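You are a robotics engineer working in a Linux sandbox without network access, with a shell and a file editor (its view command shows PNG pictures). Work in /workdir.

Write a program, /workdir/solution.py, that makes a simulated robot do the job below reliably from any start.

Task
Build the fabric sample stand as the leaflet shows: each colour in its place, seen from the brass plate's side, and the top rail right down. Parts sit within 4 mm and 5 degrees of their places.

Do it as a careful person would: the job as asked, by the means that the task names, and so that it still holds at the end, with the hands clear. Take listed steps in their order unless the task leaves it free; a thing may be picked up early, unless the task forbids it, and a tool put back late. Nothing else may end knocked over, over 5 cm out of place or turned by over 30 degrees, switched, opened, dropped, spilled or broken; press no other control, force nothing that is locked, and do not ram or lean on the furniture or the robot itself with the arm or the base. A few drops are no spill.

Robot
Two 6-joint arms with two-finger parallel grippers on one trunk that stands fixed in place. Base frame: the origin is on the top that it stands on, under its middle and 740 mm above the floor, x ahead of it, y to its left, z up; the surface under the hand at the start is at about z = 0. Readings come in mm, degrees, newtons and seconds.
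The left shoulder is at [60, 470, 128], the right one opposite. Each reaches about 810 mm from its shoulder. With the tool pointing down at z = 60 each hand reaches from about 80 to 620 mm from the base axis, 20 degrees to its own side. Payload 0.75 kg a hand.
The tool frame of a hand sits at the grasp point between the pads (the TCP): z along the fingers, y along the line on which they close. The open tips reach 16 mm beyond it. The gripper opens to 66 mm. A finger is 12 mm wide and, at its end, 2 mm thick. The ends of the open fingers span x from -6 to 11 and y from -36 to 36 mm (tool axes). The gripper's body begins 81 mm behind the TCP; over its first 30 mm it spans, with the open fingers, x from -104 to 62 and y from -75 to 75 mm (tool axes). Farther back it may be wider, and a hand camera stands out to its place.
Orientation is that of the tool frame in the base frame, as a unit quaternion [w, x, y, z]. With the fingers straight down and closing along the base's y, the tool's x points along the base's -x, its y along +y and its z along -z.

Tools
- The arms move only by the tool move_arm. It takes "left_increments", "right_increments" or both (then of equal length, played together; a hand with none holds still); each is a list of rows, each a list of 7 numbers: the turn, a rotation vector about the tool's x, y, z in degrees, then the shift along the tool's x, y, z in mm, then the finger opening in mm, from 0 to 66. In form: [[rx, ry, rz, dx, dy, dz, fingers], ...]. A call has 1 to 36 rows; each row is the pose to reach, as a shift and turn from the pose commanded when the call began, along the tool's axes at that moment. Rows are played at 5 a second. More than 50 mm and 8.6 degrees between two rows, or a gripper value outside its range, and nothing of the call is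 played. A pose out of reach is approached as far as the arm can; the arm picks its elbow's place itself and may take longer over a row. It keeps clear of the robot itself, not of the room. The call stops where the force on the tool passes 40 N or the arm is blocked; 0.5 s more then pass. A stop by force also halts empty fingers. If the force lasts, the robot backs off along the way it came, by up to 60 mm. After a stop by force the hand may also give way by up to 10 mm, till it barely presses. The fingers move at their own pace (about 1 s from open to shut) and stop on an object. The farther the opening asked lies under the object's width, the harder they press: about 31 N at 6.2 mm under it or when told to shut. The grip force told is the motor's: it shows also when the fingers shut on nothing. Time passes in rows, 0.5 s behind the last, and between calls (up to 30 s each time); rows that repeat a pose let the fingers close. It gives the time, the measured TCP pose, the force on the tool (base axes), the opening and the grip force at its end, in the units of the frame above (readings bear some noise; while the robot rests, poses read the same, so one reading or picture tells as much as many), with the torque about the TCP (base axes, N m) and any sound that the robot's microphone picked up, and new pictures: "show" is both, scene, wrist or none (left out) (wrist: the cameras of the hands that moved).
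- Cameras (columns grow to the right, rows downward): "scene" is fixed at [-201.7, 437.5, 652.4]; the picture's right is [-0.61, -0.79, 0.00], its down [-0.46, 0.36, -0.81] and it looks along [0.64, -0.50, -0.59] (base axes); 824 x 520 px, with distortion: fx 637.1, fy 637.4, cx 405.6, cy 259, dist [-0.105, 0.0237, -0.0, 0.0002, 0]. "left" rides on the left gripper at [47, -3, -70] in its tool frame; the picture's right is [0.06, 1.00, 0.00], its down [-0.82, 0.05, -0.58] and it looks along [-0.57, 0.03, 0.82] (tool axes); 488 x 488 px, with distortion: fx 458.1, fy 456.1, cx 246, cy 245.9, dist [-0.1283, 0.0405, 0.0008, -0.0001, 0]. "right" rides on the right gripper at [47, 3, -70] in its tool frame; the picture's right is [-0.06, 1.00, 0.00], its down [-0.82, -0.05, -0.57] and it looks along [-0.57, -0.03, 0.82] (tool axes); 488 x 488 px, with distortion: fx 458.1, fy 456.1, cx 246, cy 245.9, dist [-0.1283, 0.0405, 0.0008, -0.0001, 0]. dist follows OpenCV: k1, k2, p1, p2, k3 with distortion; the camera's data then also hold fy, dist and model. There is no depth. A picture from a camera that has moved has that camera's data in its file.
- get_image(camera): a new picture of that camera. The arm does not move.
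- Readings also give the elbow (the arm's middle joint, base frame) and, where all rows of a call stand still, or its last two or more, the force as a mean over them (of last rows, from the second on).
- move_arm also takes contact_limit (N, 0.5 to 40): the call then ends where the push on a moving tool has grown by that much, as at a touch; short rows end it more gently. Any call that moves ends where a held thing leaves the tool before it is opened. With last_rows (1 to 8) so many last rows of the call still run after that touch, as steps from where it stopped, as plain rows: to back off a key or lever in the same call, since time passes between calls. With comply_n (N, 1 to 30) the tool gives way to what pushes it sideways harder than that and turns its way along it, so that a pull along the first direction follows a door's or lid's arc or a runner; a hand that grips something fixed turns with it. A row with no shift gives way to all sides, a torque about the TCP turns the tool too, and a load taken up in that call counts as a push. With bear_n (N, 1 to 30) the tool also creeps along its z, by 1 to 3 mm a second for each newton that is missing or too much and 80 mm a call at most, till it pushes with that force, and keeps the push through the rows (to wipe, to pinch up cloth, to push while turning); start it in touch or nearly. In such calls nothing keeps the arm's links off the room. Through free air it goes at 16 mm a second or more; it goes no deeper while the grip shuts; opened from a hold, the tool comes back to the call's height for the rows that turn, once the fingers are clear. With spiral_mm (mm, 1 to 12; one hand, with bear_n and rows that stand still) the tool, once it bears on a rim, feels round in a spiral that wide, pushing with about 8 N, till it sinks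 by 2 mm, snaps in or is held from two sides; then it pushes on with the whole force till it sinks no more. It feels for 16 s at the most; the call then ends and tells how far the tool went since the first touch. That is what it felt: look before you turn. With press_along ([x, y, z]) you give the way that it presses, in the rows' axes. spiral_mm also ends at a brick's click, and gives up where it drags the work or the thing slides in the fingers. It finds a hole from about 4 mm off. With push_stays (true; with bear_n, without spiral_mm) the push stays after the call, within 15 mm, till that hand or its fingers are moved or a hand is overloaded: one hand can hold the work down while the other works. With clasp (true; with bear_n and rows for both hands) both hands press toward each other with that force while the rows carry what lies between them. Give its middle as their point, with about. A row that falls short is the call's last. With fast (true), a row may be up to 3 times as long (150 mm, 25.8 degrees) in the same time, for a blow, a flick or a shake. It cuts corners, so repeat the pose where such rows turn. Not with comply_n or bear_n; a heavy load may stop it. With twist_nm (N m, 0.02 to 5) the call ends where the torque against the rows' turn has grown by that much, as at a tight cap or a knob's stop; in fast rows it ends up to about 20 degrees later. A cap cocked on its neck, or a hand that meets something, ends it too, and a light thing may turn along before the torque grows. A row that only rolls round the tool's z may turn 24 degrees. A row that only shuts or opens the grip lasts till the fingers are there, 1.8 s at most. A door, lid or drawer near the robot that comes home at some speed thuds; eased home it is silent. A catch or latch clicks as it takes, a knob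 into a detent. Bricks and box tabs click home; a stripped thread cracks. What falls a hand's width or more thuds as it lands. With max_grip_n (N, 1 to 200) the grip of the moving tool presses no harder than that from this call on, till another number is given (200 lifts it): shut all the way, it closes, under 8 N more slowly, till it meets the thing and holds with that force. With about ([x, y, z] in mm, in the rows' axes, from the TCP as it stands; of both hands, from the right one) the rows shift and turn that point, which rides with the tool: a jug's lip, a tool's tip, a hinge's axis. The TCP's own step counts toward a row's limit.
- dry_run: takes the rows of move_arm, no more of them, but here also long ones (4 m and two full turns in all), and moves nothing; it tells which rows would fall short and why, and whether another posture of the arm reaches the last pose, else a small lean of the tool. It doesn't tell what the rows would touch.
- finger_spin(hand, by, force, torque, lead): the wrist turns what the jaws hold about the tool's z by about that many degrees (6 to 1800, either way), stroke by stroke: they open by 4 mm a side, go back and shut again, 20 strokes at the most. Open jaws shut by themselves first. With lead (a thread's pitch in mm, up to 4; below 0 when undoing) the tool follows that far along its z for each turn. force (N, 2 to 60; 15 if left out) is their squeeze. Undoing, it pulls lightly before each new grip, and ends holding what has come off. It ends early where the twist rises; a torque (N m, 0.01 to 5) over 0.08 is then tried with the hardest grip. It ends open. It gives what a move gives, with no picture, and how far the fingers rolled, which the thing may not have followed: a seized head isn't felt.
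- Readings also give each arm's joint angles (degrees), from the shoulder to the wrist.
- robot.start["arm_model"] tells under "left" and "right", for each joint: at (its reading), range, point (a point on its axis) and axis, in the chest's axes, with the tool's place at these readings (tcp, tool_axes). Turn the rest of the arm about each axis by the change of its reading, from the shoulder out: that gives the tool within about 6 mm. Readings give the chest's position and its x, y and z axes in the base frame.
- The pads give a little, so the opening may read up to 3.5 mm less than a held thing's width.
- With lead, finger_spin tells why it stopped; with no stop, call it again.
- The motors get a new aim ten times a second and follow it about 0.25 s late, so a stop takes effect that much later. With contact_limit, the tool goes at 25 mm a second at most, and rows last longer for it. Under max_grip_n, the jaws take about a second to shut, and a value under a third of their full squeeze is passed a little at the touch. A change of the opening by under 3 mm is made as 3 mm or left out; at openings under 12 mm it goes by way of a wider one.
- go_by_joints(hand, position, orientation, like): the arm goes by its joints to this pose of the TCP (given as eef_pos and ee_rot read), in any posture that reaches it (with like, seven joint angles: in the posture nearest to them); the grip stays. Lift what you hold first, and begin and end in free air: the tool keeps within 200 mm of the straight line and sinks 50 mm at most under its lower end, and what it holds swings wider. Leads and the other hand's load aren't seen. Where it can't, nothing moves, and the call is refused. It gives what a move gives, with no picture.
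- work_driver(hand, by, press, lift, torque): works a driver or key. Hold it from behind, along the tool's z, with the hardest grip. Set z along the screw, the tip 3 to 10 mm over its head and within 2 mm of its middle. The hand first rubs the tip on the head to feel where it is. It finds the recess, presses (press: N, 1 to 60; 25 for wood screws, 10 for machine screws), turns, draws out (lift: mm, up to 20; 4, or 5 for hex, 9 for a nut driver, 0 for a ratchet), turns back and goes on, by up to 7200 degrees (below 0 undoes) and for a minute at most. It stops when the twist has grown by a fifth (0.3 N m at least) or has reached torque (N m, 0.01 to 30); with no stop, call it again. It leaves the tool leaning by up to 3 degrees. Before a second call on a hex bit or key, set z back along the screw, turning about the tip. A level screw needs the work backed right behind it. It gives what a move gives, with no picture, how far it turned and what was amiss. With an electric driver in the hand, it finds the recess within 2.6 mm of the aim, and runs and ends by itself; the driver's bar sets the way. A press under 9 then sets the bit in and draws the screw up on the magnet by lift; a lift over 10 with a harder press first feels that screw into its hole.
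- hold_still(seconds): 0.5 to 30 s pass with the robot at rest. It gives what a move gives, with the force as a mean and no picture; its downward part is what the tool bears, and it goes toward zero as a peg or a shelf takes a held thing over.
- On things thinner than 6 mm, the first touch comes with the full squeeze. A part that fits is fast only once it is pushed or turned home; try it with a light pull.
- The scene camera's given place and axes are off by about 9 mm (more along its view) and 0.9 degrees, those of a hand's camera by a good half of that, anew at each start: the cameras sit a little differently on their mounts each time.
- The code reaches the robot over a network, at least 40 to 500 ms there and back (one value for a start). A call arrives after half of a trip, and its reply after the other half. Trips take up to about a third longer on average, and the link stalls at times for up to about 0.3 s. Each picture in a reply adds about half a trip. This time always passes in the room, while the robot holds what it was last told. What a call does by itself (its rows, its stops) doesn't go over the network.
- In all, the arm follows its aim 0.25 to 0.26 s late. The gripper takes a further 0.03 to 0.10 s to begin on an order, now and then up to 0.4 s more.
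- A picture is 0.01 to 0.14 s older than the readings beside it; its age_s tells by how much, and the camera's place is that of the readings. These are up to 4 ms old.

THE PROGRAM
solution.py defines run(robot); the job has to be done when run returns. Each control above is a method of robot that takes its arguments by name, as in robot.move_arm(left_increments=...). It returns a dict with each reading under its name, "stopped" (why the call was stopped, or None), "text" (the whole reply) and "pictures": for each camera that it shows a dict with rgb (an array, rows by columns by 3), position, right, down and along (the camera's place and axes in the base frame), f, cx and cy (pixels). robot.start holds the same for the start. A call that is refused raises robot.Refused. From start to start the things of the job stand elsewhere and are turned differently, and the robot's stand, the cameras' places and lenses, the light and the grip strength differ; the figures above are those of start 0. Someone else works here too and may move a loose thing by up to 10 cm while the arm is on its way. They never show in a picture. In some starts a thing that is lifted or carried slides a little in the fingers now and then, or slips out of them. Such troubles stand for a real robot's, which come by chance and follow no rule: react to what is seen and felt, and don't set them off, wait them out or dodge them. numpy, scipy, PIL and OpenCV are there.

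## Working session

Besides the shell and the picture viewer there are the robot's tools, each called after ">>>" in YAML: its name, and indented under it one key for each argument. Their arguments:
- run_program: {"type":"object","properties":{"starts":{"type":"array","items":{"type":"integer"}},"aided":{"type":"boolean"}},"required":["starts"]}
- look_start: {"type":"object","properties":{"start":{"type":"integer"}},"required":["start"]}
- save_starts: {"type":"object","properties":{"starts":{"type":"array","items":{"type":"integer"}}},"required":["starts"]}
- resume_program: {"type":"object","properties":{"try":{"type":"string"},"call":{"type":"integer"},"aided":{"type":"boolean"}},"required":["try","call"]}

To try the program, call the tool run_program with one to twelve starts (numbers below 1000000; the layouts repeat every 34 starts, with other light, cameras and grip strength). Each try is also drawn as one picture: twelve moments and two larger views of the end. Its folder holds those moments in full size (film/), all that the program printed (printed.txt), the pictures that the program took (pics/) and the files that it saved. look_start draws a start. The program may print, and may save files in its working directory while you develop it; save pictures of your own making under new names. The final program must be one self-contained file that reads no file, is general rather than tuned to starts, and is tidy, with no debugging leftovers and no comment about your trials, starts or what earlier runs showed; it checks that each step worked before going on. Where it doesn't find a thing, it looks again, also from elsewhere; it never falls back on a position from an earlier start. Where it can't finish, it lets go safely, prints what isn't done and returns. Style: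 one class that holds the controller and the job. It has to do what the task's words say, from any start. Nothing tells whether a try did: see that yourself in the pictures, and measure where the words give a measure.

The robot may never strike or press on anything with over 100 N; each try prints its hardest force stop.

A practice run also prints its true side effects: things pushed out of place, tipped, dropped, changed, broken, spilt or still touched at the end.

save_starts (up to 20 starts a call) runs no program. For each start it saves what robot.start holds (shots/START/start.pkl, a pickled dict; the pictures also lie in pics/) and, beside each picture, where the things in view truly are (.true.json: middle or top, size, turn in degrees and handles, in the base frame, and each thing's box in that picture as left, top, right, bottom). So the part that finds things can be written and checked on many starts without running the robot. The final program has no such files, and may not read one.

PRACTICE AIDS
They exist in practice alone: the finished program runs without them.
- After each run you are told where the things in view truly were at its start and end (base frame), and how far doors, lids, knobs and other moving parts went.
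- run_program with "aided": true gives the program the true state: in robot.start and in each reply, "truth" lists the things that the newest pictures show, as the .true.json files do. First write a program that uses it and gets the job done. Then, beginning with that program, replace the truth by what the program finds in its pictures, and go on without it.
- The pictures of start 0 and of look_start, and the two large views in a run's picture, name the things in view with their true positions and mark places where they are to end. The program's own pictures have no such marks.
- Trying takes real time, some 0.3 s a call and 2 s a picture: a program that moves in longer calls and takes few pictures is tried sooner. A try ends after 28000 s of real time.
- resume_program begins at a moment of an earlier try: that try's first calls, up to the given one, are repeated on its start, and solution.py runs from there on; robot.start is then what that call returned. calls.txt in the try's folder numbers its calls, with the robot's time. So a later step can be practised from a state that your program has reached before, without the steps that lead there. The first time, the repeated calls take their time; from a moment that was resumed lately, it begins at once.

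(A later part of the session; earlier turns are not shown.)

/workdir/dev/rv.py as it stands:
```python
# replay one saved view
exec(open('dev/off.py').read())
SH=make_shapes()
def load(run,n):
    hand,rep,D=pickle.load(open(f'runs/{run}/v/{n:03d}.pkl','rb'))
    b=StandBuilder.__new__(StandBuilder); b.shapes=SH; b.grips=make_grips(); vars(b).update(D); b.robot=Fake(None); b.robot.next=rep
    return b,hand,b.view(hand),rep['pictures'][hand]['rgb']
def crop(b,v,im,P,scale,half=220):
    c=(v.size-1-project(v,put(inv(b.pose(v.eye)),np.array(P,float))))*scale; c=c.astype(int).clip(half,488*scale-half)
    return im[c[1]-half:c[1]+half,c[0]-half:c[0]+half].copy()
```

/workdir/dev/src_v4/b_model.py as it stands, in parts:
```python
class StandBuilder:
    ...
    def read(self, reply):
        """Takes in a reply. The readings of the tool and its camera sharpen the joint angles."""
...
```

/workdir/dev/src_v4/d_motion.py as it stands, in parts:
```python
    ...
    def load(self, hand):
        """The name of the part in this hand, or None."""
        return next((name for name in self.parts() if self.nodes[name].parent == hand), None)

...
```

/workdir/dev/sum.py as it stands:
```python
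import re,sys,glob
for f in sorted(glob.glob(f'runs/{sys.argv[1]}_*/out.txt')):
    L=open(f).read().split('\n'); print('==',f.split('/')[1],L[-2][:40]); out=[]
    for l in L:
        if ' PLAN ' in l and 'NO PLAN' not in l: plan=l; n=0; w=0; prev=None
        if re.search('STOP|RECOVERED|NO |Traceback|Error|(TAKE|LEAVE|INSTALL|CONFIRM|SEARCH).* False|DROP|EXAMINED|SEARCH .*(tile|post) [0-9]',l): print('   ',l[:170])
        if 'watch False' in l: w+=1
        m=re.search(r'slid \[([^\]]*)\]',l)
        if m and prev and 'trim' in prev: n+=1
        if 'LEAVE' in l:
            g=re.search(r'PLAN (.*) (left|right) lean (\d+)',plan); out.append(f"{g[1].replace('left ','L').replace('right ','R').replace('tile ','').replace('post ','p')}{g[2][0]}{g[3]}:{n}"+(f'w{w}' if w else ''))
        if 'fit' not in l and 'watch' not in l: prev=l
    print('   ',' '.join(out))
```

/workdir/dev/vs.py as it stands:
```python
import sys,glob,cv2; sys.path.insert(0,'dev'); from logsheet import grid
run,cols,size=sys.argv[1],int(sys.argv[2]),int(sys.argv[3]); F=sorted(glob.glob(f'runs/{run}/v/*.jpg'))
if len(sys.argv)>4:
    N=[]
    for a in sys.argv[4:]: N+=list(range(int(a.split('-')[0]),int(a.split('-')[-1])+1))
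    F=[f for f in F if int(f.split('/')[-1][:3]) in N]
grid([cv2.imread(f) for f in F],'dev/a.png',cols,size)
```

```bash
cd /workdir && python3 dev/sum.py 027; grep -n "PLAN rail" runs/027_start28/out.txt; awk '/PLAN rail/{f=1} f' runs/027_start28/out.txt | cut -c1-230 | head -80
```

```text
== 027_start27 [594 t1724 c322] MARK rail
    [499 t1362 c187] TAKE rail False 66.0 [ -1.5   5.9 -58.3  -0.1   0.1   0.1]
    [526 t1494 c245] RECOVERED rail True
    [529 t1508 c246] TAKE rail False 66.0 [ -0.7  16.8 -56.9   0.3   0.2  -0.4]
    [553 t1620 c300] CONFIRM rail False None est [ 467.7 -240.4   10.2] [-0.   0.  -1.7] true ([426.0, -160.0, 10.0], -89.0, 0)
    [558 t1638 c304] CONFIRM rail False base est [338.9 -51.4 160.9] [ 0.2  0.3 -1.7] true ([426.0, -160.0, 10.0], -89.0, 0)
    [563 t1653 c315] RECOVERED rail True
    p4l60:1 p3l45:1 p2l35:1 p1l25:1 p0l25:1 R1r40:1 L2l30:1 L0l40:1 R3r0:1 L3l10:1 R2r20:1 R0r10:1 L1l0:0 L1r0:1 railr0:1
== 027_start28 [710 t2002 c304] MARK rail
    [626 t1696 c225] LEAVE rail False [-0.   0.2 28.8 -0.2  0.1  0.3] est [334.8 -47.9 187.3] [-0.3  0.  -0.1] true ([334.0, 32.0, 183.0], -90.0, 3)
    [661 t1845 c272] CONFIRM rail False None est [148.   20.5  10.3] [ 0.   0.  -1.1] true ([149.0, 101.0, 21.0], -90.0, 4)
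    [667 t1873 c274] CONFIRM rail False None est [ 443.2 -260.    10. ] [ 0.   0.  -2.8] true ([149.0, 101.0, 21.0], -90.0, 4)
    [672 t1892 c278] CONFIRM rail False base est [334.4 -47.4 158.2] [-0.4 -0.7 -0.4] true ([149.0, 101.0, 21.0], -90.0, 4)
    [677 t1915 c295] RECOVERED rail True
    p4l60:1 p3l45:1 p2l35:1 p1l25:1 p0l25:1 R1r40:1 L2l30:1 L0l40:1 R3r10:2 L3l10:1 R2r20:1 R0r10:1 L1l0:0 L1r0:1 railr10:6 railr10:6 railr20:1
== 027_start29 [520 t1444 c213] MARK rail
    p4l45:1 p3l35:2 p2l15:1 p1l15:1 p0l15:1 R1r40:1 L2l10:1 L0l30:1 R3r0:1 L3l10:1 R2r30:1 R0r10:1 L1l40:1 railr20:1
== 027_start30 [400 t1175 c165] MARK right tile 0
    [400 t1175 c165] NO PLAN right tile 0
    [400 t1175 c165] INSTALL right tile 0 False
    p4l60:1 p3l45:1 p2l35:1 p1l25:1 p0l35:1 R1r40:1 L2l30:1 L0l40:1 R3r0:1 L3l10:1 R2r20:1
== 027_start31 [533 t1461 c199] MARK rail
    p4l60:1 p3l45:1 p2l35:1 p1l25:1 p0l35:1 R1r40:1 L2l30:1 L0l40:1 R3r0:1 L3l10:1 R2r20:1 R0r0:1 L1l0:0 L1r0:1 railr10:1
== 027_start33 [512 t1602 c197] MARK rail
    p4l60:1 p3l45:1 p2l35:1 p1l25:1 p0l35:1 R1r40:1 L2l30:1 L0l40:1 R3r10:1 L3l10:1 R2r20:1 R0r10:1 L1l0:0 L1r0:1 railr10:1
455:[504 t1446 c201] PLAN rail right lean 10 [-0. -1.] to [335. -48. 149.  -0.  -0.  -0.] fall 0.0
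610:[677 t1915 c295] PLAN rail right lean 20 [-0.  -0.9] to [334. -47. 148.  -0.  -0.  -0.] fall 0.0
[504 t1446 c201] PLAN rail right lean 10 [-0. -1.] to [335. -48. 149.  -0.  -0.  -0.] fall 0.0
[506 t1452 c202] fit 129 r {'rail': 0.99} [-0.2  1.3  1.3 -0.  -0.  -0.1]
[508 t1456 c202]   trim 0 [-0.4 -1.4  0.1] [ 0.  -0.  -0.2]
[509 t1458 c202]   trim 0 [ 0.1 -0.2 -1.1] [ 0.1 -0.2 -0.1]
[511 t1463 c202] TAKE rail True 33.5 [-0.   0.1  2.3  0.   0.   0. ]
[515 t1484 c204] fit 130 l {'base': 0.96, 'right tile 0': 1.0, 'right tile 1': 0.0, 'right tile 2': 1.0, 'right tile 3': 0.38, 'left tile 0': 0.62, 'left tile 1': 0.88, 'left tile 2': 0.62, 'left tile 3': 1.0, 'post 0': 0.93, 'pos
[515 t1484 c204] fit 130 l {'rail': 0.75} [ 0.6  6.4 -0.1 -0.8  0.6  0. ]
[515 t1484 c204]   watch True hd -51 rel [ 1.1  6.2 27.1 -1.5  0.8  0.1] slip [-0.1  5.  -0.  -0.8  0.4  0. ] est [336.  -41.6 185.5] [-1.5  0.8 -0.2] true ([333.0, 48.0, 184.0], -89.0, 1)
[516 t1486 c204] fit 131 r {'rail': 0.99} [-0.3  1.  -0.2  0.4  0.   1. ]
[517 t1488 c204]   slid [-0.4  0.9 15.8 -0.4  0.2  0. ] [13.3, 20.7, 4.6] 33.5
[523 t1496 c205]   trim 6 [-0.3  0.5  7.4  1.4  0.5 12.1] [ 1.   0.1 -0.3]
[524 t1497 c205] fit 132 l {'base': 1.0, 'right tile 0': 1.0, 'right tile 1': 0.0, 'right tile 2': 1.0, 'right tile 3': 0.38, 'left tile 0': 0.62, 'left tile 1': 0.88, 'left tile 2': 0.62, 'left tile 3': 0.93, 'post 0': 0.92, 'pos
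[524 t1497 c205] fit 132 l {'rail': 0.7} [-0.1  0.2 -0.  -0.   0.2  0. ]
[524 t1497 c205]   watch True hd -51 rel [ 0.3  0.6 18.4  1.   0.3 -0.3] slip [-0.4  6.1 -0.3 -0.4  0.7  0.9] est [335.2 -47.7 176.9] [ 0.9  0.2 -0.7] true ([334.0, 40.0, 178.0], -90.0, 1)
[526 t1501 c205] fit 133 l {'base': 1.0, 'right tile 0': 0.88, 'right tile 1': 0.0, 'right tile 2': 0.91, 'right tile 3': 0.38, 'left tile 0': 0.62, 'left tile 1': 0.88, 'left tile 2': 1.0, 'left tile 3': 1.0, 'post 0': 0.82, 'pos
[526 t1501 c205] fit 133 l {'rail': 0.8} [-0.1  0.8 -0.1  0.1 -0.   0.2]
[526 t1501 c205]   watch True hd -58 rel [-0.1  1.1 19.3  1.1  0.3 -0.1] slip [-0.4  6.3 -0.3 -0.4  0.6  0.9] est [334.7 -47.2 177.7] [ 1.   0.2 -0.5] true ([334.0, 40.0, 179.0], -90.0, 1)
[530 t1507 c205]   trim 4 [-0.7 -0.7  5.5 -0.6 -0.7  7.2] [ 0.4  0.2 -0. ]
[531 t1508 c206] fit 134 l {'base': 1.0, 'right tile 0': 0.5, 'right tile 1': 0.0, 'right tile 2': 0.62, 'right tile 3': 0.38, 'left tile 0': 0.62, 'left tile 1': 0.62, 'left tile 2': 1.0, 'left tile 3': 1.0, 'post 0': 0.88, 'post
[531 t1508 c206] fit 134 l {'rail': 0.79} [ 0.3 -0.2 -0.3  0.1  0.   0.1]
[531 t1508 c206]   watch True hd -58 rel [-0.3 -0.6 14.9  0.5  0.2  0.1] slip [-0.4  6.3 -0.4 -0.3  0.6  0.9] est [334.5 -48.8 173.4] [ 0.4  0.1 -0.3] true ([333.0, 39.0, 174.0], -90.0, 1)
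[531 t1508 c206]   trim 0 [-0.1 -0.6  5.3 -0.5 -0.6  7.6] [0.5 0.2 0.1]
[532 t1511 c206]   slid [ 0.7  1.   7.2 -0.1  0.7  0. ] dip 12.4 [-0.03  1.1  -0.31  0.12 -0.01  0.01] [-11.5, -14.9, -1.3]
[533 t1514 c206]   slid [2.3 3.5 6.7 0.1 0.6 0.1] dip 11.7 [ 0.03  0.49 -0.65 -0.03 -0.04 -0.06] [-10.4, -15.3, 3.8]
[534 t1517 c206]   slid [-0.1 -0.1 28.6 -0.3  0.  -0. ] [-2.1, -2.4, -11.2] 33.5
[536 t1519 c206] fit 135 l {'base': 0.97, 'right tile 0': 0.88, 'right tile 1': 0.0, 'right tile 2': 0.91, 'right tile 3': 0.38, 'left tile 0': 0.62, 'left tile 1': 0.88, 'left tile 2': 1.0, 'left tile 3': 1.0, 'post 0': 0.8, 'pos
[536 t1519 c207] fit 135 l {'rail': 0.79} [ 0.9 -0.7 -0.8 -1.9  0.2  0.2]
[536 t1519 c207]   watch True hd -58 rel [ 0.7 -0.7 29.3 -2.1  0.1  0.2] slip [-0.4  5.7 -1.1 -2.2  0.8  1.1] est [335.5 -48.5 187.7] [-2.2  0.1 -0.2] true ([334.0, 40.0, 184.0], -91.0, 3)
[537 t1521 c207] fit 136 r {'rail': 1.0} [ 0.  -0.6  0.5 -0.7 -0.1 -0.6]
[538 t1523 c207]   slid [ 1.5  1.2 16.3  0.  -0.2 -0.2] [13.0, 19.9, 5.7] 33.5
[542 t1529 c207]   trim 4 [ 0.  -0.3  5.3  0.3 -0.3  6. ] [ 0.1  0.5 -0.1]
[543 t1530 c207] fit 137 l {'base': 1.0, 'right tile 0': 0.5, 'right tile 1': 0.0, 'right tile 2': 0.62, 'right tile 3': 0.38, 'left tile 0': 0.62, 'left tile 1': 0.62, 'left tile 2': 1.0, 'left tile 3': 1.0, 'post 0': 0.84, 'post
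[543 t1530 c207] fit 137 l {'rail': 0.75} [-0.1 -0.1 -0.1 -0.1  0.1  0. ]
[543 t1530 c207]   watch True hd -58 rel [ 0.  -0.4 14.2  0.   0.6 -0. ] slip [-0.3  4.9 -0.7 -3.   0.8  0.5] est [334.9 -48.6 172.7] [-0.   0.6 -0.4] true ([333.0, 40.0, 173.0], -90.0, 0)
[545 t1536 c209] fit 138 l {'base': 1.0, 'right tile 0': 0.5, 'right tile 1': 0.9, 'right tile 2': 0.62, 'right tile 3': 0.38, 'left tile 0': 0.5, 'left tile 1': 0.38, 'left tile 2': 1.0, 'left tile 3': 1.0, 'post 0': 0.93, 'post 
[545 t1536 c209] fit 138 l {'rail': 0.79} [-0.2  0.5  0.4  0.   0.   0. ]
[545 t1536 c209]   watch True hd -48 rel [-0.4 -0.4 15.7  0.1  0.6 -0. ] slip [-0.3  5.1 -0.6 -3.   0.8  0.5] est [334.5 -48.5 174.1] [ 0.   0.5 -0.4] true ([333.0, 40.0, 174.0], -90.0, 0)
[545 t1536 c209]   trim 0 [-0.5 -0.4  6.9 -0.4 -0.4  7.4] [ 0.1  0.6 -0. ]
[546 t1540 c209]   slid [ 0.4  0.5  6.6 -0.5  1.1 -0.1] dip 13.2 [-0.05  1.01  0.07  0.06 -0.25 -0.05] [-4.7, -6.5, 2.4]
[547 t1542 c209]   slid [ 1.2  1.8  6.5 -0.4  0.8 -0.1] dip 11.1 [ 0.06  0.09 -0.09 -0.11 -0.3   0.07] [-7.4, -10.8, 7.3]
[548 t1545 c209]   slid [-0.4 -0.9 29.4 -0.2  0.4 -0.2] [-0.5, -1.4, -9.9] 33.5
[550 t1553 c211] fit 139 l {'base': 1.0, 'right tile 0': 1.0, 'right tile 1': 0.12, 'right tile 2': 0.93, 'right tile 3': 0.5, 'left tile 0': 0.62, 'left tile 1': 1.0, 'left tile 2': 0.75, 'left tile 3': 1.0, 'post 0': 0.88, 'post
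[550 t1553 c212] fit 139 l {'rail': 0.77} [ 0.7  1.8 -0.8 -1.9  0.3 -0.2]
[550 t1553 c212]   watch True hd -39 rel [ 0.9  1.5 32.5 -1.7  0.3 -0.4] slip [-0.3  6.3 -1.3 -4.9  1.1  0.3] est [335.7 -46.3 191. ] [-1.8  0.3 -0.7] true ([334.0, 40.0, 189.0], -91.0, 2)
[551 t1555 c212] fit 140 r {'rail': 0.91} [-0.1  0.8  0.4  0.   0.1 -0. ]
[552 t1557 c212]   slid [-0.5  1.1 16.6  0.  -0.  -0.1] [12.6, 19.0, 5.1] 33.5
[555 t1561 c212]   trim 3 [-0.3 -0.4  6.3 -0.2 -0.4  7.8] [ 0.3  0.6 -0. ]
[556 t1562 c212] fit 141 l {'base': 0.96, 'right tile 0': 1.0, 'right tile 1': 0.0, 'right tile 2': 1.0, 'right tile 3': 0.5, 'left tile 0': 0.62, 'left tile 1': 1.0, 'left tile 2': 0.75, 'left tile 3': 1.0, 'post 0': 0.79, 'post 
[556 t1562 c212] fit 141 l {'rail': 0.76} [-0.3  0.5  0.1 -0.1 -0.1 -0. ]
[556 t1562 c212]   watch True hd -39 rel [-1.6  0.  15.9  0.2  0.4 -0. ] slip [-0.4  7.4 -1.1 -4.9  1.1  0.2] est [333.3 -48.1 174.3] [ 0.2  0.4 -0.4] true ([332.0, 37.0, 175.0], -90.0, 0)
[558 t1566 c213] fit 142 l {'base': 1.0, 'right tile 0': 1.0, 'right tile 1': 0.0, 'right tile 2': 0.75, 'right tile 3': 0.5, 'left tile 0': 0.62, 'left tile 1': 1.0, 'left tile 2': 0.88, 'left tile 3': 0.94, 'post 0': 0.58, 'post
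[558 t1566 c213] fit 142 l {'rail': 0.86} [-0.  -0.2  0.1 -0.  -0.1 -0.1]
[558 t1566 c213]   watch True hd -50 rel [-1.2 -0.  17.2  0.4  0.2 -0.1] slip [-0.4  7.3 -1.1 -4.9  1.1  0.2] est [333.6 -48.2 175.7] [ 0.4  0.2 -0.5] true ([332.0, 37.0, 177.0], -90.0, 0)
[561 t1571 c213]   trim 3 [-0.8 -0.3  6.  -0.7 -0.3  5.8] [-0.   0.3 -0. ]
[562 t1572 c213] fit 143 l {'base': 1.0, 'right tile 0': 0.62, 'right tile 1': 0.0, 'right tile 2': 0.88, 'right tile 3': 0.5, 'left tile 0': 0.62, 'left tile 1': 0.62, 'left tile 2': 0.88, 'left tile 3': 1.0, 'post 0': 0.68, 'pos
[562 t1572 c213] fit 143 l {'rail': 0.81} [-0.1 -0.1  0.2 -0.1  0.  -0.1]
[562 t1572 c213]   watch True hd -50 rel [-2.  -0.4 14.9 -0.1  0.3 -0.1] slip [-0.4  7.3 -1.  -5.   1.1  0.2] est [332.9 -48.5 173.4] [-0.2  0.3 -0.5] true ([331.0, 37.0, 174.0], -90.0, 0)
[566 t1578 c213]   trim 4 [-0.8 -0.1  5.9 -0.6 -0.1  6.5] [ 0.1  0.2 -0.1]
[567 t1580 c213]   slid [-0.7  0.7  9.  -0.2  0.6 -0.3] dip 12.2 [-0.06  0.71 -0.05  0.01 -0.18  0.18] [-10.2, -14.3, 1.3]
[568 t1583 c213]   slid [ 0.7  1.1  9.1 -0.1  0.5 -0.5] dip 10.5 [-0.1   0.12 -0.16 -0.01 -0.12  0.03] [-8.4, -10.6, 4.4]
[569 t1586 c213]   slid [-0.1 -1.2 30.9  0.3  0.1 -0.2] [-1.3, -2.8, -10.2] 33.5
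[571 t1588 c214] fit 144 l {'base': 1.0, 'right tile 0': 1.0, 'right tile 1': 0.0, 'right tile 2': 1.0, 'right tile 3': 0.5, 'left tile 0': 0.62, 'left tile 1': 1.0, 'left tile 2': 1.0, 'left tile 3': 1.0, 'post 0': 0.65, 'post 1'
[571 t1588 c214] fit 144 l {'rail': 0.71} [ 0.6  2.  -0.2  0.3 -0.2 -0.2]
[571 t1588 c214]   watch True hd -50 rel [ 0.7  1.4 32.1  0.7 -0.2 -0.4] slip [-0.3  9.  -1.3 -4.7  0.9  0. ] est [335.5 -46.8 190.6] [ 0.7 -0.2 -0.8] true ([334.0, 37.0, 192.0], -90.0, 1)
[572 t1590 c214] fit 145 r {'rail': 0.97} [-0.1  0.1  0.3  0.1  0.   0.1]
[573 t1593 c214]   slid [ 1.3 -1.3 16.3 -0.1 -0.3 -0. ] [2.6, 3.0, 6.1] 33.5
[575 t1596 c214]   trim 2 [-0.2 -0.5  6.  -0.  -0.5  6.8] [ 0.2  0.2 -0. ]
[576 t1596 c215] fit 146 l {'base': 0.97, 'right tile 0': 1.0, 'right tile 1': 0.12, 'right tile 2': 1.0, 'right tile 3': 0.5, 'left tile 0': 0.62, 'left tile 1': 1.0, 'left tile 2': 1.0, 'left tile 3': 1.0, 'post 0': 0.61, 'post 
[576 t1596 c215] fit 146 l {'rail': 0.79} [-0.8  0.1  0.5 -0.1  0.1  0. ]
[576 t1596 c215]   watch True hd -50 rel [ 0.3 -0.5 15.6  0.1  0.3 -0. ] slip [-0.4  9.  -1.  -4.7  1.1  0.1] est [335.2 -48.6 174.1] [ 0.1  0.2 -0.4] true ([334.0, 35.0, 175.0], -90.0, 0)
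[578 t1601 c216] fit 147 l {'base': 0.97, 'right tile 0': 1.0, 'right tile 1': 0.0, 'right tile 2': 0.88, 'right tile 3': 0.5, 'left tile 0': 0.62, 'left tile 1': 1.0, 'left tile 2': 1.0, 'left tile 3': 1.0, 'post 0': 0.69, 'post 
[578 t1601 c216] fit 147 l {'rail': 0.81} [-0.2 -0.5 -0.2 -0.  -0.1 -0.1]
[578 t1601 c216]   watch True hd -45 rel [ 0.1 -0.9 16.9  0.2  0.2 -0.1] slip [-0.4  8.9 -1.2 -4.7  1.   0.2] est [335.  -49.1 175.4] [ 0.1  0.1 -0.5] true ([334.0, 35.0, 176.0], -90.0, 1)
[579 t1603 c216]   trim 1 [-0.8 -0.   6.3 -0.1 -0.   7.8] [ 0.3  0.1 -0.1]
[580 t1604 c216] fit 148 l {'base': 1.0, 'right tile 0': 0.75, 'right tile 1': 0.0, 'right tile 2': 1.0, 'right tile 3': 0.5, 'left tile 0': 0.62, 'left tile 1': 0.62, 'left tile 2': 1.0, 'left tile 3': 1.0, 'post 0': 0.67, 'post 
[580 t1604 c216] fit 148 l {'rail': 0.78} [-0.1  0.3  0.  -0.   0.  -0. ]
[580 t1604 c216]   watch True hd -45 rel [ 0.6  0.1 15.1  0.2  0.2 -0.1] slip [-0.4  8.9 -1.2 -4.7  1.   0.1] est [335.4 -48.1 173.6] [ 0.1  0.1 -0.5] true ([334.0, 36.0, 174.0], -90.0, 1)
[581 t1605 c216]   trim 1 [-0.7  0.3  4.5  0.1  0.3  5.8] [ 0.3  0.1 -0.2]
[582 t1608 c216]   slid [ 0.8  1.1  6.7 -0.3  0.5 -0.1] dip 11.1 [ 0.09  0.77  0.04 -0.06 -0.11 -0.01] [-9.5, -13.6, -2.7]
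[583 t1610 c216]   slid [ 1.3  2.4  7.  -0.2  0.4 -0.1] dip 11.2 [ 0.01  0.14 -0.23  0.08 -0.08  0.  ] [-9.3, -13.1, 5.1]
```

```bash
cd /workdir && tail -25 runs/027_start30/out.txt | cut -c1-220
```

```text
[386 t1134 c152] fit 97 l {'base': 1.0, 'right tile 1': 1.0, 'right tile 3': 0.62, 'left tile 0': 0.75, 'left tile 2': 1.0, 'left tile 3': 1.0, 'post 0': 0.9, 'post 1': 0.83, 'post 2': 0.97, 'post 3': 0.96, 'post 4': 0.9
[386 t1134 c152] fit 97 l {'right tile 2': 0.89} [-0.6 -1.  -0.8 -0.3  0.  -0.3]
[386 t1134 c152]   watch True hd -21 rel [-0.4 -0.7 88.1 -0.7  0.2 -0.2] slip [-0.1 -0.9 -0.8 -0.3  0.  -0.2] est [330.8 -15.5 207.4] [-0.7  0.2  0.1] true ([334.0, -15.0, 207.0], -90.0, 1)
[387 t1136 c153] fit 98 r {'right tile 2': 1.0} [ 0.  -0.4  0.4 -0.  -0.1  0.3]
[388 t1138 c153]   slid [-0.1 -0.4 73.  -0.2  0.2  0.1] [14.8, 20.6, 7.9] 10.9
[388 t1138 c153]   trim 0 [-0.1 -0.3  7.  -0.2 -0.3  6.9] [-0.2  0.2  0.1]
[389 t1139 c153] fit 99 l {'base': 1.0, 'right tile 1': 1.0, 'right tile 3': 0.5, 'left tile 0': 0.75, 'left tile 2': 1.0, 'left tile 3': 1.0, 'post 0': 0.86, 'post 1': 0.82, 'post 2': 0.95, 'post 3': 0.94, 'post 4': 0.9
[389 t1139 c153] fit 99 l {'right tile 2': 0.83} [ 0.1  0.2  0.3  0.3 -0.  -0.1]
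[389 t1139 c153]   watch True hd -21 rel [-0.1 -0.3 73.2  0.1  0.1  0.1] slip [-0.  -1.1 -0.2 -0.1 -0.1  0. ] est [331.1 -15.5 192.5] [0.1 0.1 0.4] true ([335.0, -16.0, 192.0], -90.0, 0)
[391 t1145 c154] fit 100 l {'base': 1.0, 'right tile 1': 0.0, 'right tile 3': 1.0, 'left tile 0': 0.75, 'left tile 2': 0.88, 'left tile 3': 1.0, 'post 0': 1.0, 'post 1': 1.0, 'post 2': 1.0, 'post 3': 0.91, 'post 4': 0.91
[391 t1145 c154] fit 100 l {'right tile 2': 0.94} [ 0.1 -0.  -0.  -0.1  0.1 -0.1]
[391 t1145 c154]   watch True hd -58 rel [-0.1 -0.7 73.8  0.1  0.2 -0. ] slip [-0.  -1.1 -0.2 -0.1 -0.  -0. ] est [331.1 -16.  193. ] [0.1 0.1 0.3] true ([335.0, -16.0, 193.0], -90.0, 0)
[391 t1145 c154]   trim 0 [-0.2 -0.7  7.8 -0.2 -0.7  7.9] [ 0.1  0.2 -0. ]
[392 t1149 c154]   slid [ 0.6 -0.1 57.7 -1.3  1.1 -0. ] dip 13.8 [-0.01  1.68  0.13 -0.03 -0.16 -0.03] [-7.9, -11.2, -4.9]
[393 t1150 c154]   slid [ 0.8  0.5 53.1 -1.6  1.4 -0.1] dip 4.6 [ 0.01  0.5   0.01  0.03 -0.12  0.01] [-3.6, -2.9, 1.4]
[394 t1155 c154]   slid [-0.5  0.6 11.2  0.2  0.1  0. ] [12.6, 17.1, 3.1] 10.9
[396 t1164 c159]   SPLAY 101 0.9 [(335.0, -186.0), (335.0, -118.0), (335.0, -50.0), (334.0, 18.0), (335.0, 86.0)] est [330.3 -15.1 131. ] [ 0.2 -0.   0.3] true ([334.0, -15.0, 131.0], -90.0, 0)
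[400 t1175 c163] fit 102 l {'base': 0.99, 'right tile 1': 1.0, 'right tile 2': 0.89, 'right tile 3': 1.0, 'left tile 0': 1.0, 'left tile 2': 1.0, 'left tile 3': 0.95, 'post 0': 1.0, 'post 1': 0.84, 'post 2': 0.97, 'post 
[400 t1175 c163] CONFIRM right tile 2 True base est [331.3 -15.2 119.5] [-0.1 -0.1  0.4] true ([335.0, -16.0, 119.0], -90.0, 0)
[400 t1175 c163] LEAVE right tile 2 True [ 0.1  0.   0.2 -0.1 -0.   0.1] est [331.3 -15.2 119.5] [-0.1 -0.1  0.4] true ([335.0, -16.0, 119.0], -90.0, 0)
[400 t1175 c163] INSTALL right tile 2 True
[400 t1175 c163] MARK right tile 2
[400 t1175 c165] NO PLAN right tile 0
[400 t1175 c165] INSTALL right tile 0 False
[400 t1175 c165] MARK right tile 0
```

```bash
cd /workdir && awk '/PLAN rail/{f=1} f' runs/027_start27/out.txt | grep -v "^\[[0-9]* t[0-9]* c[0-9]*\]   " | cut -c1-200 | head -70; grep -n "spot.*rail" runs/027_start27/out.txt runs/027_start28/out.txt | cut -c1-200; cat runs/027_start27/printed.txt; ls runs/027_start27 | head -50
```

```text
[497 t1356 c186] PLAN rail right lean 10 [-0. -1.] to [339. -52. 148.   0.   0.  -0.] fall 0.0
[499 t1362 c187] fit 123 r {'rail': 0.0} [ 0. -0. -0. -0. -0. -0.]
[499 t1362 c187] TAKE rail False 66.0 [ -1.5   5.9 -58.3  -0.1   0.1   0.1]
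[499 t1362 c187] RECOVER rail
[499 t1362 c187] MARK mishap
[505 t1384 c197] spot 124 base 0.55 [338.7 -51.5  -0.   -0.    0.   -0.6]
[507 t1398 c208] spot 125 base 0.46 [339.4 -51.5  -0.2  -0.   -0.   -0.6]
[507 t1398 c208] SEARCH base right [339.4 -51.5  -0.2  -0.   -0.   -0.6]
[510 t1418 c219] spot 126 right rack 0.83 [ 244.7 -355.4   -0.1   -0.     0.   -15.3]
[510 t1418 c219] SEARCH right rack right [ 244.7 -355.4   -0.1   -0.     0.   -15.3]
[513 t1434 c228] spot 127 left rack 0.9 [336.6 205.6   0.    0.   -0.   -6.1]
[513 t1434 c228] SEARCH left rack left [336.6 205.6   0.    0.   -0.   -6.1]
[516 t1449 c236] spot 128 post rack 0.89 [502.  261.8   0.   -0.    0.  -11.7]
[518 t1459 c242] spot 129 post rack 0.76 [502.3 261.9   0.   -0.    0.  -11.9]
[518 t1459 c242] SEARCH post rack left [502.3 261.9   0.   -0.    0.  -11.9]
[521 t1475 c243] fit 130 r {'rail': 0.82} [12.1  0.3  5.1  0.  -0.5  4.4]
[523 t1483 c244] fit 131 r {'rail': 0.0} [ 0.  0. -0.  0. -0. -0.]
[526 t1494 c245] fit 132 r {'rail': 0.8} [-2.3  0.1 -2.2  0.   0.2 -0. ]
[526 t1494 c245] CONFIRM rail True None est [ 467.6 -240.4   10.2] [-0.  -0.   1.4] true ([426.0, -160.0, 10.0], -89.0, 0)
[526 t1494 c245] RECOVERED rail True
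[526 t1494 c245] PLAN rail right lean 20 [-0.  -0.9] to [339. -51. 148.  -0.  -0.  -1.] fall 0.0
[529 t1508 c246] fit 133 r {'rail': 0.0} [ 0.  0. -0. -0. -0.  0.]
[529 t1508 c246] TAKE rail False 66.0 [ -0.7  16.8 -56.9   0.3   0.2  -0.4]
[529 t1508 c246] RECOVER rail
[529 t1508 c246] MARK mishap
[535 t1525 c258] spot 134 base 0.56 [338.6 -51.4   0.   -0.    0.   -0.6]
[537 t1540 c268] spot 135 base 0.53 [338.8 -51.5  -0.1  -0.    0.   -0.6]
[537 t1540 c268] SEARCH base right [338.8 -51.5  -0.1  -0.    0.   -0.6]
[540 t1558 c278] spot 136 right rack 0.84 [ 244.3 -355.3   -0.1   -0.     0.   -15.3]
[540 t1558 c278] SEARCH right rack right [ 244.3 -355.3   -0.1   -0.     0.   -15.3]
[543 t1574 c285] spot 137 left rack 0.9 [336.5 205.7   0.   -0.   -0.   -6.1]
[543 t1574 c285] SEARCH left rack left [336.5 205.7   0.   -0.   -0.   -6.1]
[546 t1587 c291] spot 138 post rack 0.75 [502.1 261.8   0.   -0.    0.  -11.9]
[548 t1595 c297] spot 139 post rack 0.79 [502.2 261.6   0.   -0.    0.  -11.9]
[548 t1595 c297] SEARCH post rack left [502.2 261.6   0.   -0.    0.  -11.9]
[551 t1612 c299] fit 140 r {'rail': 0.53} [10.   0.1  3.4  0.  -0.3  1.2]
[553 t1620 c300] fit 141 r {'rail': 0.0} [ 0.  0.  0. -0. -0.  0.]
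[553 t1620 c300] CONFIRM rail False None est [ 467.7 -240.4   10.2] [-0.   0.  -1.7] true ([426.0, -160.0, 10.0], -89.0, 0)
[556 t1631 c303] fit 142 r {'base': 0.95, 'right tile 0': 0.88, 'right tile 1': 0.62, 'right tile 2': 0.75, 'right tile 3': 0.88, 'rail': 0.35, 'left tile 0': 0.75, 'left tile 1': 0.88, 'left tile 2':
[558 t1638 c304] fit 143 r {'base': 0.92, 'right tile 0': 0.75, 'right tile 1': 0.62, 'right tile 2': 0.75, 'right tile 3': 0.75, 'rail': 0.22, 'left tile 0': 0.75, 'left tile 1': 1.0, 'left tile 2': 
[558 t1638 c304] CONFIRM rail False base est [338.9 -51.4 160.9] [ 0.2  0.3 -1.7] true ([426.0, -160.0, 10.0], -89.0, 0)
[561 t1645 c309] spot 144 rail 0.63 [ 427.9 -163.2   -0.1    0.     0.     0.4]
[563 t1653 c315] spot 145 rail 0.67 [ 428.3 -162.7   -0.1   -0.     0.     0.3]
[563 t1653 c315] SEARCH rail right [ 428.3 -162.7   -0.1   -0.     0.     0.3]
[563 t1653 c315] RECOVERED rail True
[563 t1653 c315] PLAN rail right lean 0 [-0. -1.] to [339. -51. 148.  -0.   0.  -1.] fall 0.0
[565 t1664 c316] fit 146 r {'rail': 0.97} [ 0.1  1.6 -1.2 -0.1  0.  -0.1]
[573 t1678 c316] TAKE rail True 33.5 [-0.  -0.8 -0.3 -0.2 -0.   0. ]
[576 t1691 c318] fit 147 l {'base': 1.0, 'right tile 0': 0.93, 'right tile 1': 0.25, 'right tile 2': 0.85, 'right tile 3': 0.38, 'left tile 0': 0.5, 'left tile 1': 1.0, 'left tile 2': 0.75, 'left tile
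[576 t1691 c318] fit 147 l {'rail': 0.95} [ 1.5 -2.3  1.3  0.1  0.3 -0.2]
[577 t1692 c318] fit 148 r {'rail': 1.0} [-0.4  0.  -0.3 -0.   0.   0.1]
[582 t1699 c318] fit 149 l {'base': 1.0, 'right tile 0': 1.0, 'right tile 1': 0.0, 'right tile 2': 0.75, 'right tile 3': 0.38, 'left tile 0': 0.5, 'left tile 1': 1.0, 'left tile 2': 0.75, 'left tile 3
[582 t1699 c319] fit 149 l {'rail': 0.97} [ 0.1 -0.2 -0.2  0.   0.  -0. ]
[584 t1703 c319] fit 150 l {'base': 1.0, 'right tile 0': 1.0, 'right tile 1': 0.0, 'right tile 2': 0.62, 'right tile 3': 0.38, 'left tile 0': 0.62, 'left tile 1': 1.0, 'left tile 2': 0.62, 'left tile 
[584 t1703 c319] fit 150 l {'rail': 0.99} [ 0.4 -0.5 -0.5 -0.1  0.  -0.1]
[587 t1707 c319] fit 151 l {'base': 1.0, 'right tile 0': 1.0, 'right tile 1': 0.12, 'right tile 2': 0.75, 'right tile 3': 0.38, 'left tile 0': 0.62, 'left tile 1': 1.0, 'left tile 2': 0.62, 'left tile
[587 t1707 c319] fit 151 l {'rail': 0.97} [-0.1 -0.1  0.2 -0.   0.   0. ]
[594 t1724 c322] fit 152 l {'base': 1.0, 'right tile 0': 1.0, 'right tile 1': 0.88, 'right tile 2': 0.88, 'right tile 3': 0.62, 'rail': 1.0, 'left tile 0': 0.62, 'left tile 1': 1.0, 'left tile 2': 0.7
[594 t1724 c322] CONFIRM rail True base est [339.6 -51.3 158.7] [-0.1  0.8 -0.8] true ([336.0, -48.0, 159.0], -90.0, 0)
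[594 t1724 c322] LEAVE rail True [ 0.8  0.6  0.5 -0.1  0.8 -0.3] est [339.6 -51.3 158.7] [-0.1  0.8 -0.8] true ([336.0, -48.0, 159.0], -90.0, 0)
[594 t1724 c322] INSTALL rail True
[594 t1724 c322] MARK rail
runs/027_start27/out.txt:11:[27 t85 c21] spot 11 rail 0.78 [ 460.8 -240.8    0.    -0.    -0.    -2.4]
runs/027_start27/out.txt:471:[561 t1645 c309] spot 144 rail 0.63 [ 427.9 -163.2   -0.1    0.     0.     0.4]
runs/027_start27/out.txt:472:[563 t1653 c315] spot 145 rail 0.67 [ 428.3 -162.7   -0.1   -0.     0.     0.3]
runs/027_start28/out.txt:11:[27 t89 c23] spot 11 rail 0.76 [ 442.5 -259.6    0.1    0.     0.    -3.8]
runs/027_start28/out.txt:606:[675 t1905 c286] spot 173 rail 0.31 [149.  29.  -0.  -0.  -0.  -1.]
runs/027_start28/out.txt:607:[677 t1915 c295] spot 174 rail 0.31 [148.9  -8.8  -0.    0.   -0.   -1. ]
The stand is built.
calls.txt
film
film.png
moves.pkl
out.txt
pics
printed.txt
solution.py
state_115.pkl
state_149.pkl
state_182.pkl
state_214.pkl
state_247.pkl
state_279.pkl
state_316.pkl
state_352.pkl
state_386.pkl
state_421.pkl
state_449.pkl
state_497.pkl
state_499.pkl
state_50.pkl
state_529.pkl
state_594.pkl
state_86.pkl
v
```

```bash
cd /workdir && cat > dev/truthtrack.py <<'EOF'
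import pickle,glob,sys,numpy as np
run,word=sys.argv[1],sys.argv[2]
last=None
exec(open('dev/tl.py').read())
for f in sorted(glob.glob(f'runs/{run}/v/*.pkl')):
    hand,reply,_=pickle.load(open(f,'rb'))
    T=[(t['centre'],t['yaw']) for t in reply.get('truth',[]) if word in t['name']]
    if T and T!=last: print(f[-7:-4],hand,round(reply['t']),T); last=T
EOF
cat dev/tl.py; python3 dev/truthtrack.py 027_start27 "top rail" | head -12; python3 dev/truthtrack.py 027_start28 "top rail" | head -8
```

```text
exec(open('dev/rv.py').read())
import re
def fix(b):
    for k,n in b.nodes.items():
        if not hasattr(n,'tint'): n.tint=getattr(b,'tints',{}).get(k,shades(TINT.get(n.kind,(0,0,0))))
def st(run,n):
    b=StandBuilder.__new__(StandBuilder); b.shapes=SH; b.grips=make_grips(); vars(b).update(pickle.load(open(f'runs/{run}/state_{n}.pkl','rb'))); fix(b); return b
def aim(b,v):
    e=b.pose(v.eye); return e[:3,3]-e[:3,2]*e[2,3]/e[2,2]
```

```bash
cd /workdir && cat dev/rv.py; python3 - <<'EOF'
import pickle,glob
for run in ('027_start27','027_start28'):
    last=None
    for f in sorted(glob.glob(f'runs/{run}/v/*.pkl')):
        hand,reply,_=pickle.load(open(f,'rb'))
        T=[(t['centre'],t['yaw']) for t in reply.get('truth',[]) if 'top rail' in t['name']]
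        if T and T!=last and T[0][0][2]<15: print(run,f[-7:-4],hand,round(reply['t']),T); last=T
EOF
```

```text
# replay one saved view
exec(open('dev/off.py').read())
SH=make_shapes()
def load(run,n):
    hand,rep,D=pickle.load(open(f'runs/{run}/v/{n:03d}.pkl','rb'))
    b=StandBuilder.__new__(StandBuilder); b.shapes=SH; b.grips=make_grips(); vars(b).update(D); b.robot=Fake(None); b.robot.next=rep
    return b,hand,b.view(hand),rep['pictures'][hand]['rgb']
def crop(b,v,im,P,scale,half=220):
    c=(v.size-1-project(v,put(inv(b.pose(v.eye)),np.array(P,float))))*scale; c=c.astype(int).clip(half,488*scale-half)
    return im[c[1]-half:c[1]+half,c[0]-half:c[0]+half].copy()
027_start27 001 right 14 [([460.0, -236.0, 10.0], -92.0)]
027_start27 123 right 1362 [([426.0, -160.0, 10.0], -89.0)]
027_start28 001 right 16 [([446.0, -263.0, 10.0], -94.0)]
```

```bash
cd /workdir && python3 - <<'EOF'
import pickle,glob
for run in ('027_start28',):
    for f in sorted(glob.glob(f'runs/{run}/v/*.pkl'))[:131]:
        hand,reply,_=pickle.load(open(f,'rb'))
        T=[(t['centre'],t['yaw']) for t in reply.get('truth',[]) if 'top rail' in t['name']]
        if T: print(run,f[-7:-4],hand,round(reply['t']),T)
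EOF
python3 dev/vs.py 027_start28 4 400 129 130 131 133 173 174 175 180; grep -n "\[7[01]" runs/027_start28/out.txt | cut -c1-260
```

```text
027_start28 001 right 16 [([446.0, -263.0, 10.0], -94.0)]
027_start28 002 right 23 [([446.0, -263.0, 10.0], -94.0)]
027_start28 003 right 30 [([446.0, -263.0, 10.0], -94.0)]
027_start28 004 right 35 [([446.0, -263.0, 10.0], -94.0)]
027_start28 005 right 41 [([446.0, -263.0, 10.0], -94.0)]
027_start28 006 right 48 [([446.0, -263.0, 10.0], -94.0)]
027_start28 007 right 53 [([446.0, -263.0, 10.0], -94.0)]
027_start28 008 right 65 [([446.0, -263.0, 10.0], -94.0)]
027_start28 009 right 72 [([446.0, -263.0, 10.0], -94.0)]
027_start28 010 right 79 [([446.0, -263.0, 10.0], -94.0)]
027_start28 011 right 89 [([446.0, -263.0, 10.0], -94.0)]
027_start28 012 left 104 [([446.0, -263.0, 10.0], -94.0)]
027_start28 013 left 108 [([446.0, -263.0, 10.0], -94.0)]
027_start28 014 left 114 [([446.0, -263.0, 10.0], -94.0)]
027_start28 015 left 122 [([446.0, -263.0, 10.0], -94.0)]
027_start28 016 left 130 [([446.0, -263.0, 10.0], -94.0)]
027_start28 017 left 140 [([446.0, -263.0, 10.0], -94.0)]
027_start28 018 left 148 [([446.0, -263.0, 10.0], -94.0)]
027_start28 019 left 155 [([446.0, -263.0, 10.0], -94.0)]
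027_start28 020 left 166 [([446.0, -263.0, 10.0], -94.0)]
027_start28 021 left 176 [([446.0, -263.0, 10.0], -94.0)]
027_start28 022 left 198 [([446.0, -263.0, 10.0], -94.0)]
027_start28 023 right 231 [([446.0, -263.0, 10.0], -94.0)]
027_start28 024 left 232 [([446.0, -263.0, 10.0], -94.0)]
027_start28 025 right 246 [([446.0, -263.0, 10.0], -94.0)]
027_start28 026 right 257 [([446.0, -263.0, 10.0], -94.0)]
027_start28 027 right 260 [([446.0, -263.0, 10.0], -94.0)]
027_start28 028 right 279 [([446.0, -263.0, 10.0], -94.0)]
027_start28 029 left 290 [([446.0, -263.0, 10.0], -94.0)]
027_start28 030 right 316 [([446.0, -263.0, 10.0], -94.0)]
027_start28 031 left 318 [([446.0, -263.0, 10.0], -94.0)]
027_start28 032 right 333 [([446.0, -263.0, 10.0], -94.0)]
027_start28 033 right 341 [([446.0, -263.0, 10.0], -94.0)]
027_start28 034 right 349 [([446.0, -263.0, 10.0], -94.0)]
027_start28 035 right 368 [([446.0, -263.0, 10.0], -94.0)]
027_start28 036 left 378 [([446.0, -263.0, 10.0], -94.0)]
027_start28 037 right 403 [([446.0, -263.0, 10.0], -94.0)]
027_start28 038 left 404 [([446.0, -263.0, 10.0], -94.0)]
027_start28 039 right 413 [([446.0, -263.0, 10.0], -94.0)]
027_start28 040 right 420 [([446.0, -263.0, 10.0], -94.0)]
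027_start28 041 right 426 [([446.0, -263.0, 10.0], -94.0)]
027_start28 042 right 448 [([446.0, -263.0, 10.0], -94.0)]
027_start28 043 left 456 [([446.0, -263.0, 10.0], -94.0)]
027_start28 044 right 477 [([446.0, -263.0, 10.0], -94.0)]
027_start28 045 left 479 [([446.0, -263.0, 10.0], -94.0)]
027_start28 046 right 483 [([446.0, -263.0, 10.0], -94.0)]
027_start28 047 right 489 [([446.0, -263.0, 10.0], -94.0)]
027_start28 048 right 492 [([446.0, -263.0, 10.0], -94.0)]
027_start28 049 right 511 [([446.0, -263.0, 10.0], -94.0)]
027_start28 050 left 519 [([446.0, -263.0, 10.0], -94.0)]
027_start28 051 right 541 [([446.0, -263.0, 10.0], -94.0)]
027_start28 052 left 542 [([446.0, -263.0, 10.0], -94.0)]
027_start28 053 right 551 [([446.0, -263.0, 10.0], -94.0)]
027_start28 054 right 558 [([446.0, -263.0, 10.0], -94.0)]
027_start28 055 right 562 [([446.0, -263.0, 10.0], -94.0)]
027_start28 056 right 580 [([446.0, -263.0, 10.0], -94.0)]
027_start28 057 right 595 [([446.0, -263.0, 10.0], -94.0)]
027_start28 058 left 629 [([446.0, -263.0, 10.0], -94.0)]
027_start28 059 right 631 [([446.0, -263.0, 10.0], -94.0)]
027_start28 060 left 643 [([446.0, -263.0, 10.0], -94.0)]
027_start28 061 left 651 [([446.0, -263.0, 10.0], -94.0)]
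027_start28 062 left 658 [([446.0, -263.0, 10.0], -94.0)]
027_start28 063 left 682 [([446.0, -263.0, 10.0], -94.0)]
027_start28 064 left 693 [([446.0, -263.0, 10.0], -94.0)]
027_start28 065 left 705 [([446.0, -263.0, 10.0], -94.0)]
027_start28 066 right 738 [([446.0, -263.0, 10.0], -94.0)]
027_start28 067 left 739 [([446.0, -263.0, 10.0], -94.0)]
027_start28 068 right 751 [([446.0, -263.0, 10.0], -94.0)]
027_start28 069 right 758 [([446.0, -263.0, 10.0], -94.0)]
027_start28 070 right 762 [([446.0, -263.0, 10.0], -94.0)]
027_start28 071 right 779 [([446.0, -263.0, 10.0], -94.0)]
027_start28 072 right 790 [([446.0, -263.0, 10.0], -94.0)]
027_start28 073 left 800 [([446.0, -263.0, 10.0], -94.0)]
027_start28 074 right 837 [([446.0, -263.0, 10.0], -94.0)]
027_start28 075 left 838 [([446.0, -263.0, 10.0], -94.0)]
027_start28 076 right 844 [([446.0, -263.0, 10.0], -94.0)]
027_start28 077 right 852 [([446.0, -263.0, 10.0], -94.0)]
027_start28 078 right 855 [([446.0, -263.0, 10.0], -94.0)]
027_start28 079 right 875 [([446.0, -263.0, 10.0], -94.0)]
027_start28 080 right 887 [([446.0, -263.0, 10.0], -94.0)]
027_start28 081 right 900 [([446.0, -263.0, 10.0], -94.0)]
027_start28 082 left 933 [([446.0, -263.0, 10.0], -94.0)]
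027_start28 083 right 934 [([446.0, -263.0, 10.0], -94.0)]
027_start28 084 left 946 [([446.0, -263.0, 10.0], -94.0)]
027_start28 085 left 951 [([446.0, -263.0, 10.0], -94.0)]
027_start28 086 left 967 [([446.0, -263.0, 10.0], -94.0)]
027_start28 087 left 978 [([446.0, -263.0, 10.0], -94.0)]
027_start28 088 right 980 [([446.0, -263.0, 10.0], -94.0)]
027_start28 089 left 984 [([446.0, -263.0, 10.0], -94.0)]
027_start28 090 left 989 [([446.0, -263.0, 10.0], -94.0)]
027_start28 091 left 992 [([446.0, -263.0, 10.0], -94.0)]
027_start28 092 left 1008 [([446.0, -263.0, 10.0], -94.0)]
027_start28 093 left 1018 [([446.0, -263.0, 10.0], -94.0)]
027_start28 094 left 1031 [([446.0, -263.0, 10.0], -94.0)]
027_start28 095 right 1062 [([446.0, -263.0, 10.0], -94.0)]
027_start28 096 left 1063 [([446.0, -263.0, 10.0], -94.0)]
027_start28 097 right 1072 [([446.0, -263.0, 10.0], -94.0)]
027_start28 098 right 1077 [([446.0, -263.0, 10.0], -94.0)]
027_start28 099 right 1084 [([446.0, -263.0, 10.0], -94.0)]
027_start28 100 right 1104 [([446.0, -263.0, 10.0], -94.0)]
027_start28 101 right 1118 [([446.0, -263.0, 10.0], -94.0)]
027_start28 102 right 1132 [([446.0, -263.0, 10.0], -94.0)]
027_start28 103 left 1168 [([446.0, -263.0, 10.0], -94.0)]
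027_start28 104 right 1170 [([446.0, -263.0, 10.0], -94.0)]
027_start28 105 left 1177 [([446.0, -263.0, 10.0], -94.0)]
027_start28 106 left 1182 [([446.0, -263.0, 10.0], -94.0)]
027_start28 107 left 1185 [([446.0, -263.0, 10.0], -94.0)]
027_start28 108 left 1205 [([446.0, -263.0, 10.0], -94.0)]
027_start28 109 left 1220 [([446.0, -263.0, 10.0], -94.0)]
027_start28 110 right 1230 [([446.0, -263.0, 10.0], -94.0)]
027_start28 111 left 1258 [([446.0, -263.0, 10.0], -94.0)]
027_start28 112 right 1259 [([446.0, -263.0, 10.0], -94.0)]
027_start28 113 left 1266 [([446.0, -263.0, 10.0], -94.0)]
027_start28 114 left 1271 [([446.0, -263.0, 10.0], -94.0)]
027_start28 115 left 1275 [([446.0, -263.0, 10.0], -94.0)]
027_start28 116 left 1293 [([446.0, -263.0, 10.0], -94.0)]
027_start28 117 left 1304 [([446.0, -263.0, 10.0], -94.0)]
027_start28 118 left 1313 [([446.0, -263.0, 10.0], -94.0)]
027_start28 119 right 1345 [([446.0, -263.0, 10.0], -94.0)]
027_start28 120 right 1363 [([446.0, -263.0, 10.0], -94.0)]
027_start28 121 right 1381 [([446.0, -263.0, 10.0], -94.0)]
027_start28 122 left 1408 [([446.0, -263.0, 10.0], -94.0)]
027_start28 123 right 1409 [([446.0, -263.0, 10.0], -94.0)]
027_start28 124 left 1412 [([446.0, -263.0, 10.0], -94.0)]
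027_start28 125 left 1418 [([446.0, -263.0, 10.0], -94.0)]
027_start28 126 left 1422 [([446.0, -263.0, 10.0], -94.0)]
027_start28 127 left 1436 [([446.0, -263.0, 10.0], -94.0)]
027_start28 128 left 1446 [([446.0, -263.0, 10.0], -94.0)]
027_start28 129 right 1452 [([446.0, -263.0, 10.0], -94.0)]
027_start28 130 left 1484 [([333.0, 48.0, 184.0], -89.0)]
027_start28 131 right 1486 [([333.0, 48.0, 184.0], -89.0)]
36:[70 t246 c53] fit 25 r {'base': 0.97} [-0.1 -0.1  0.2  0.  -0.1 -0. ]
37:[70 t246 c54] fit 25 r {'post 4': 0.93} [-0.2 -0.2 -0.3 -0.1  0.   0. ]
38:[70 t246 c54]   watch True hd 10 rel [-0.  -0.1 27.   0.   0.  -0.1] slip [-0.3  0.3  0.3  0.4  0.1  0.3] est [ 333.4 -184.8  112.1] [ 0.   0.1 -0.6] true ([333.0, -186.0, 112.0], -91.0, 0)
627:[700 t1976 c300]   trim 4 [-0.2  0.2  6.3 -0.3  0.1  8.1] [ 0.4 -0.2  0. ]
628:[701 t1976 c300] fit 180 l {'base': 1.0, 'right tile 0': 0.62, 'right tile 1': 0.12, 'right tile 2': 0.75, 'right tile 3': 0.38, 'left tile 0': 0.62, 'left tile 1': 0.5, 'left tile 2': 1.0, 'left tile 3': 1.0, 'post 0': 0.94, 'post 1': 1.0, 'post 2': 1.0, 
629:[701 t1976 c300] fit 180 l {'rail': 0.75} [ 0.3 -0.2 -0.2 -0.  -0.1  0. ]
630:[701 t1976 c300]   watch True hd -58 rel [ 0.1  0.  15.8  0.4 -0.2  0. ] slip [-0.2  2.5  0.8  1.8  0.1 -0.3] est [334.1 -47.5 174.3] [ 0.3 -0.3 -0.3] true ([333.0, 57.0, 175.0], -90.0, 1)
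631:[701 t1976 c300]   trim 0 [ 0.1  0.1  6.3 -0.1  0.   8.4] [ 0.4 -0.2  0. ]
632:[702 t1980 c300]   slid [ 1.   0.6  3.6 -0.7  0.5  0.1] dip 13.3 [ 0.01  1.42 -0.06 -0.13 -0.01 -0.03] [-6.0, -8.6, -2.2]
633:[703 t1982 c300]   slid [ 2.1  1.8 -0.3 -0.9  0.6  0.1] dip 8.2 [-0.    0.55 -0.13 -0.04 -0.22 -0.02] [-10.0, -15.2, -0.9]
634:[704 t1984 c300]   slid [-0.   1.1 -0.   0.4 -0.1 -0.1] [13.3, 17.5, 4.5] 33.5
635:[708 t1994 c303] fit 181 l {'base': 1.0, 'right tile 0': 0.62, 'right tile 1': 0.62, 'right tile 2': 0.75, 'right tile 3': 0.5, 'rail': 0.64, 'left tile 0': 0.62, 'left tile 1': 0.5, 'left tile 2': 0.75, 'left tile 3': 0.88, 'post 0': 0.88, 'post 1': 1.0, 
636:[710 t2002 c304] fit 182 l {'base': 0.97, 'right tile 0': 0.75, 'right tile 1': 0.75, 'right tile 2': 0.75, 'right tile 3': 0.5, 'rail': 0.84, 'left tile 0': 0.62, 'left tile 1': 0.62, 'left tile 2': 1.0, 'left tile 3': 0.88, 'post 0': 1.0, 'post 1': 1.0, 
637:[710 t2002 c304] CONFIRM rail True base est [334.7 -46.9 158.9] [-0.2  0.6 -0.6] true ([335.0, 58.0, 159.0], -90.0, 0)
638:[710 t2002 c304] LEAVE rail True [ 0.3  0.5  0.5 -0.1  0.7 -0.2] est [334.7 -46.9 158.9] [-0.2  0.6 -0.6] true ([335.0, 58.0, 159.0], -90.0, 0)
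639:[710 t2002 c304] INSTALL rail True
640:[710 t2002 c304] MARK rail
```

```bash
cd /workdir && python3 dev/vs.py 027_start27 4 400 123 130 131 132 140 144 145 146 && cp dev/a.png dev/b.png && python3 dev/vs.py 027_start28 4 400 129 130 131 133 173 174 175 182
```

```text
(no output)
```

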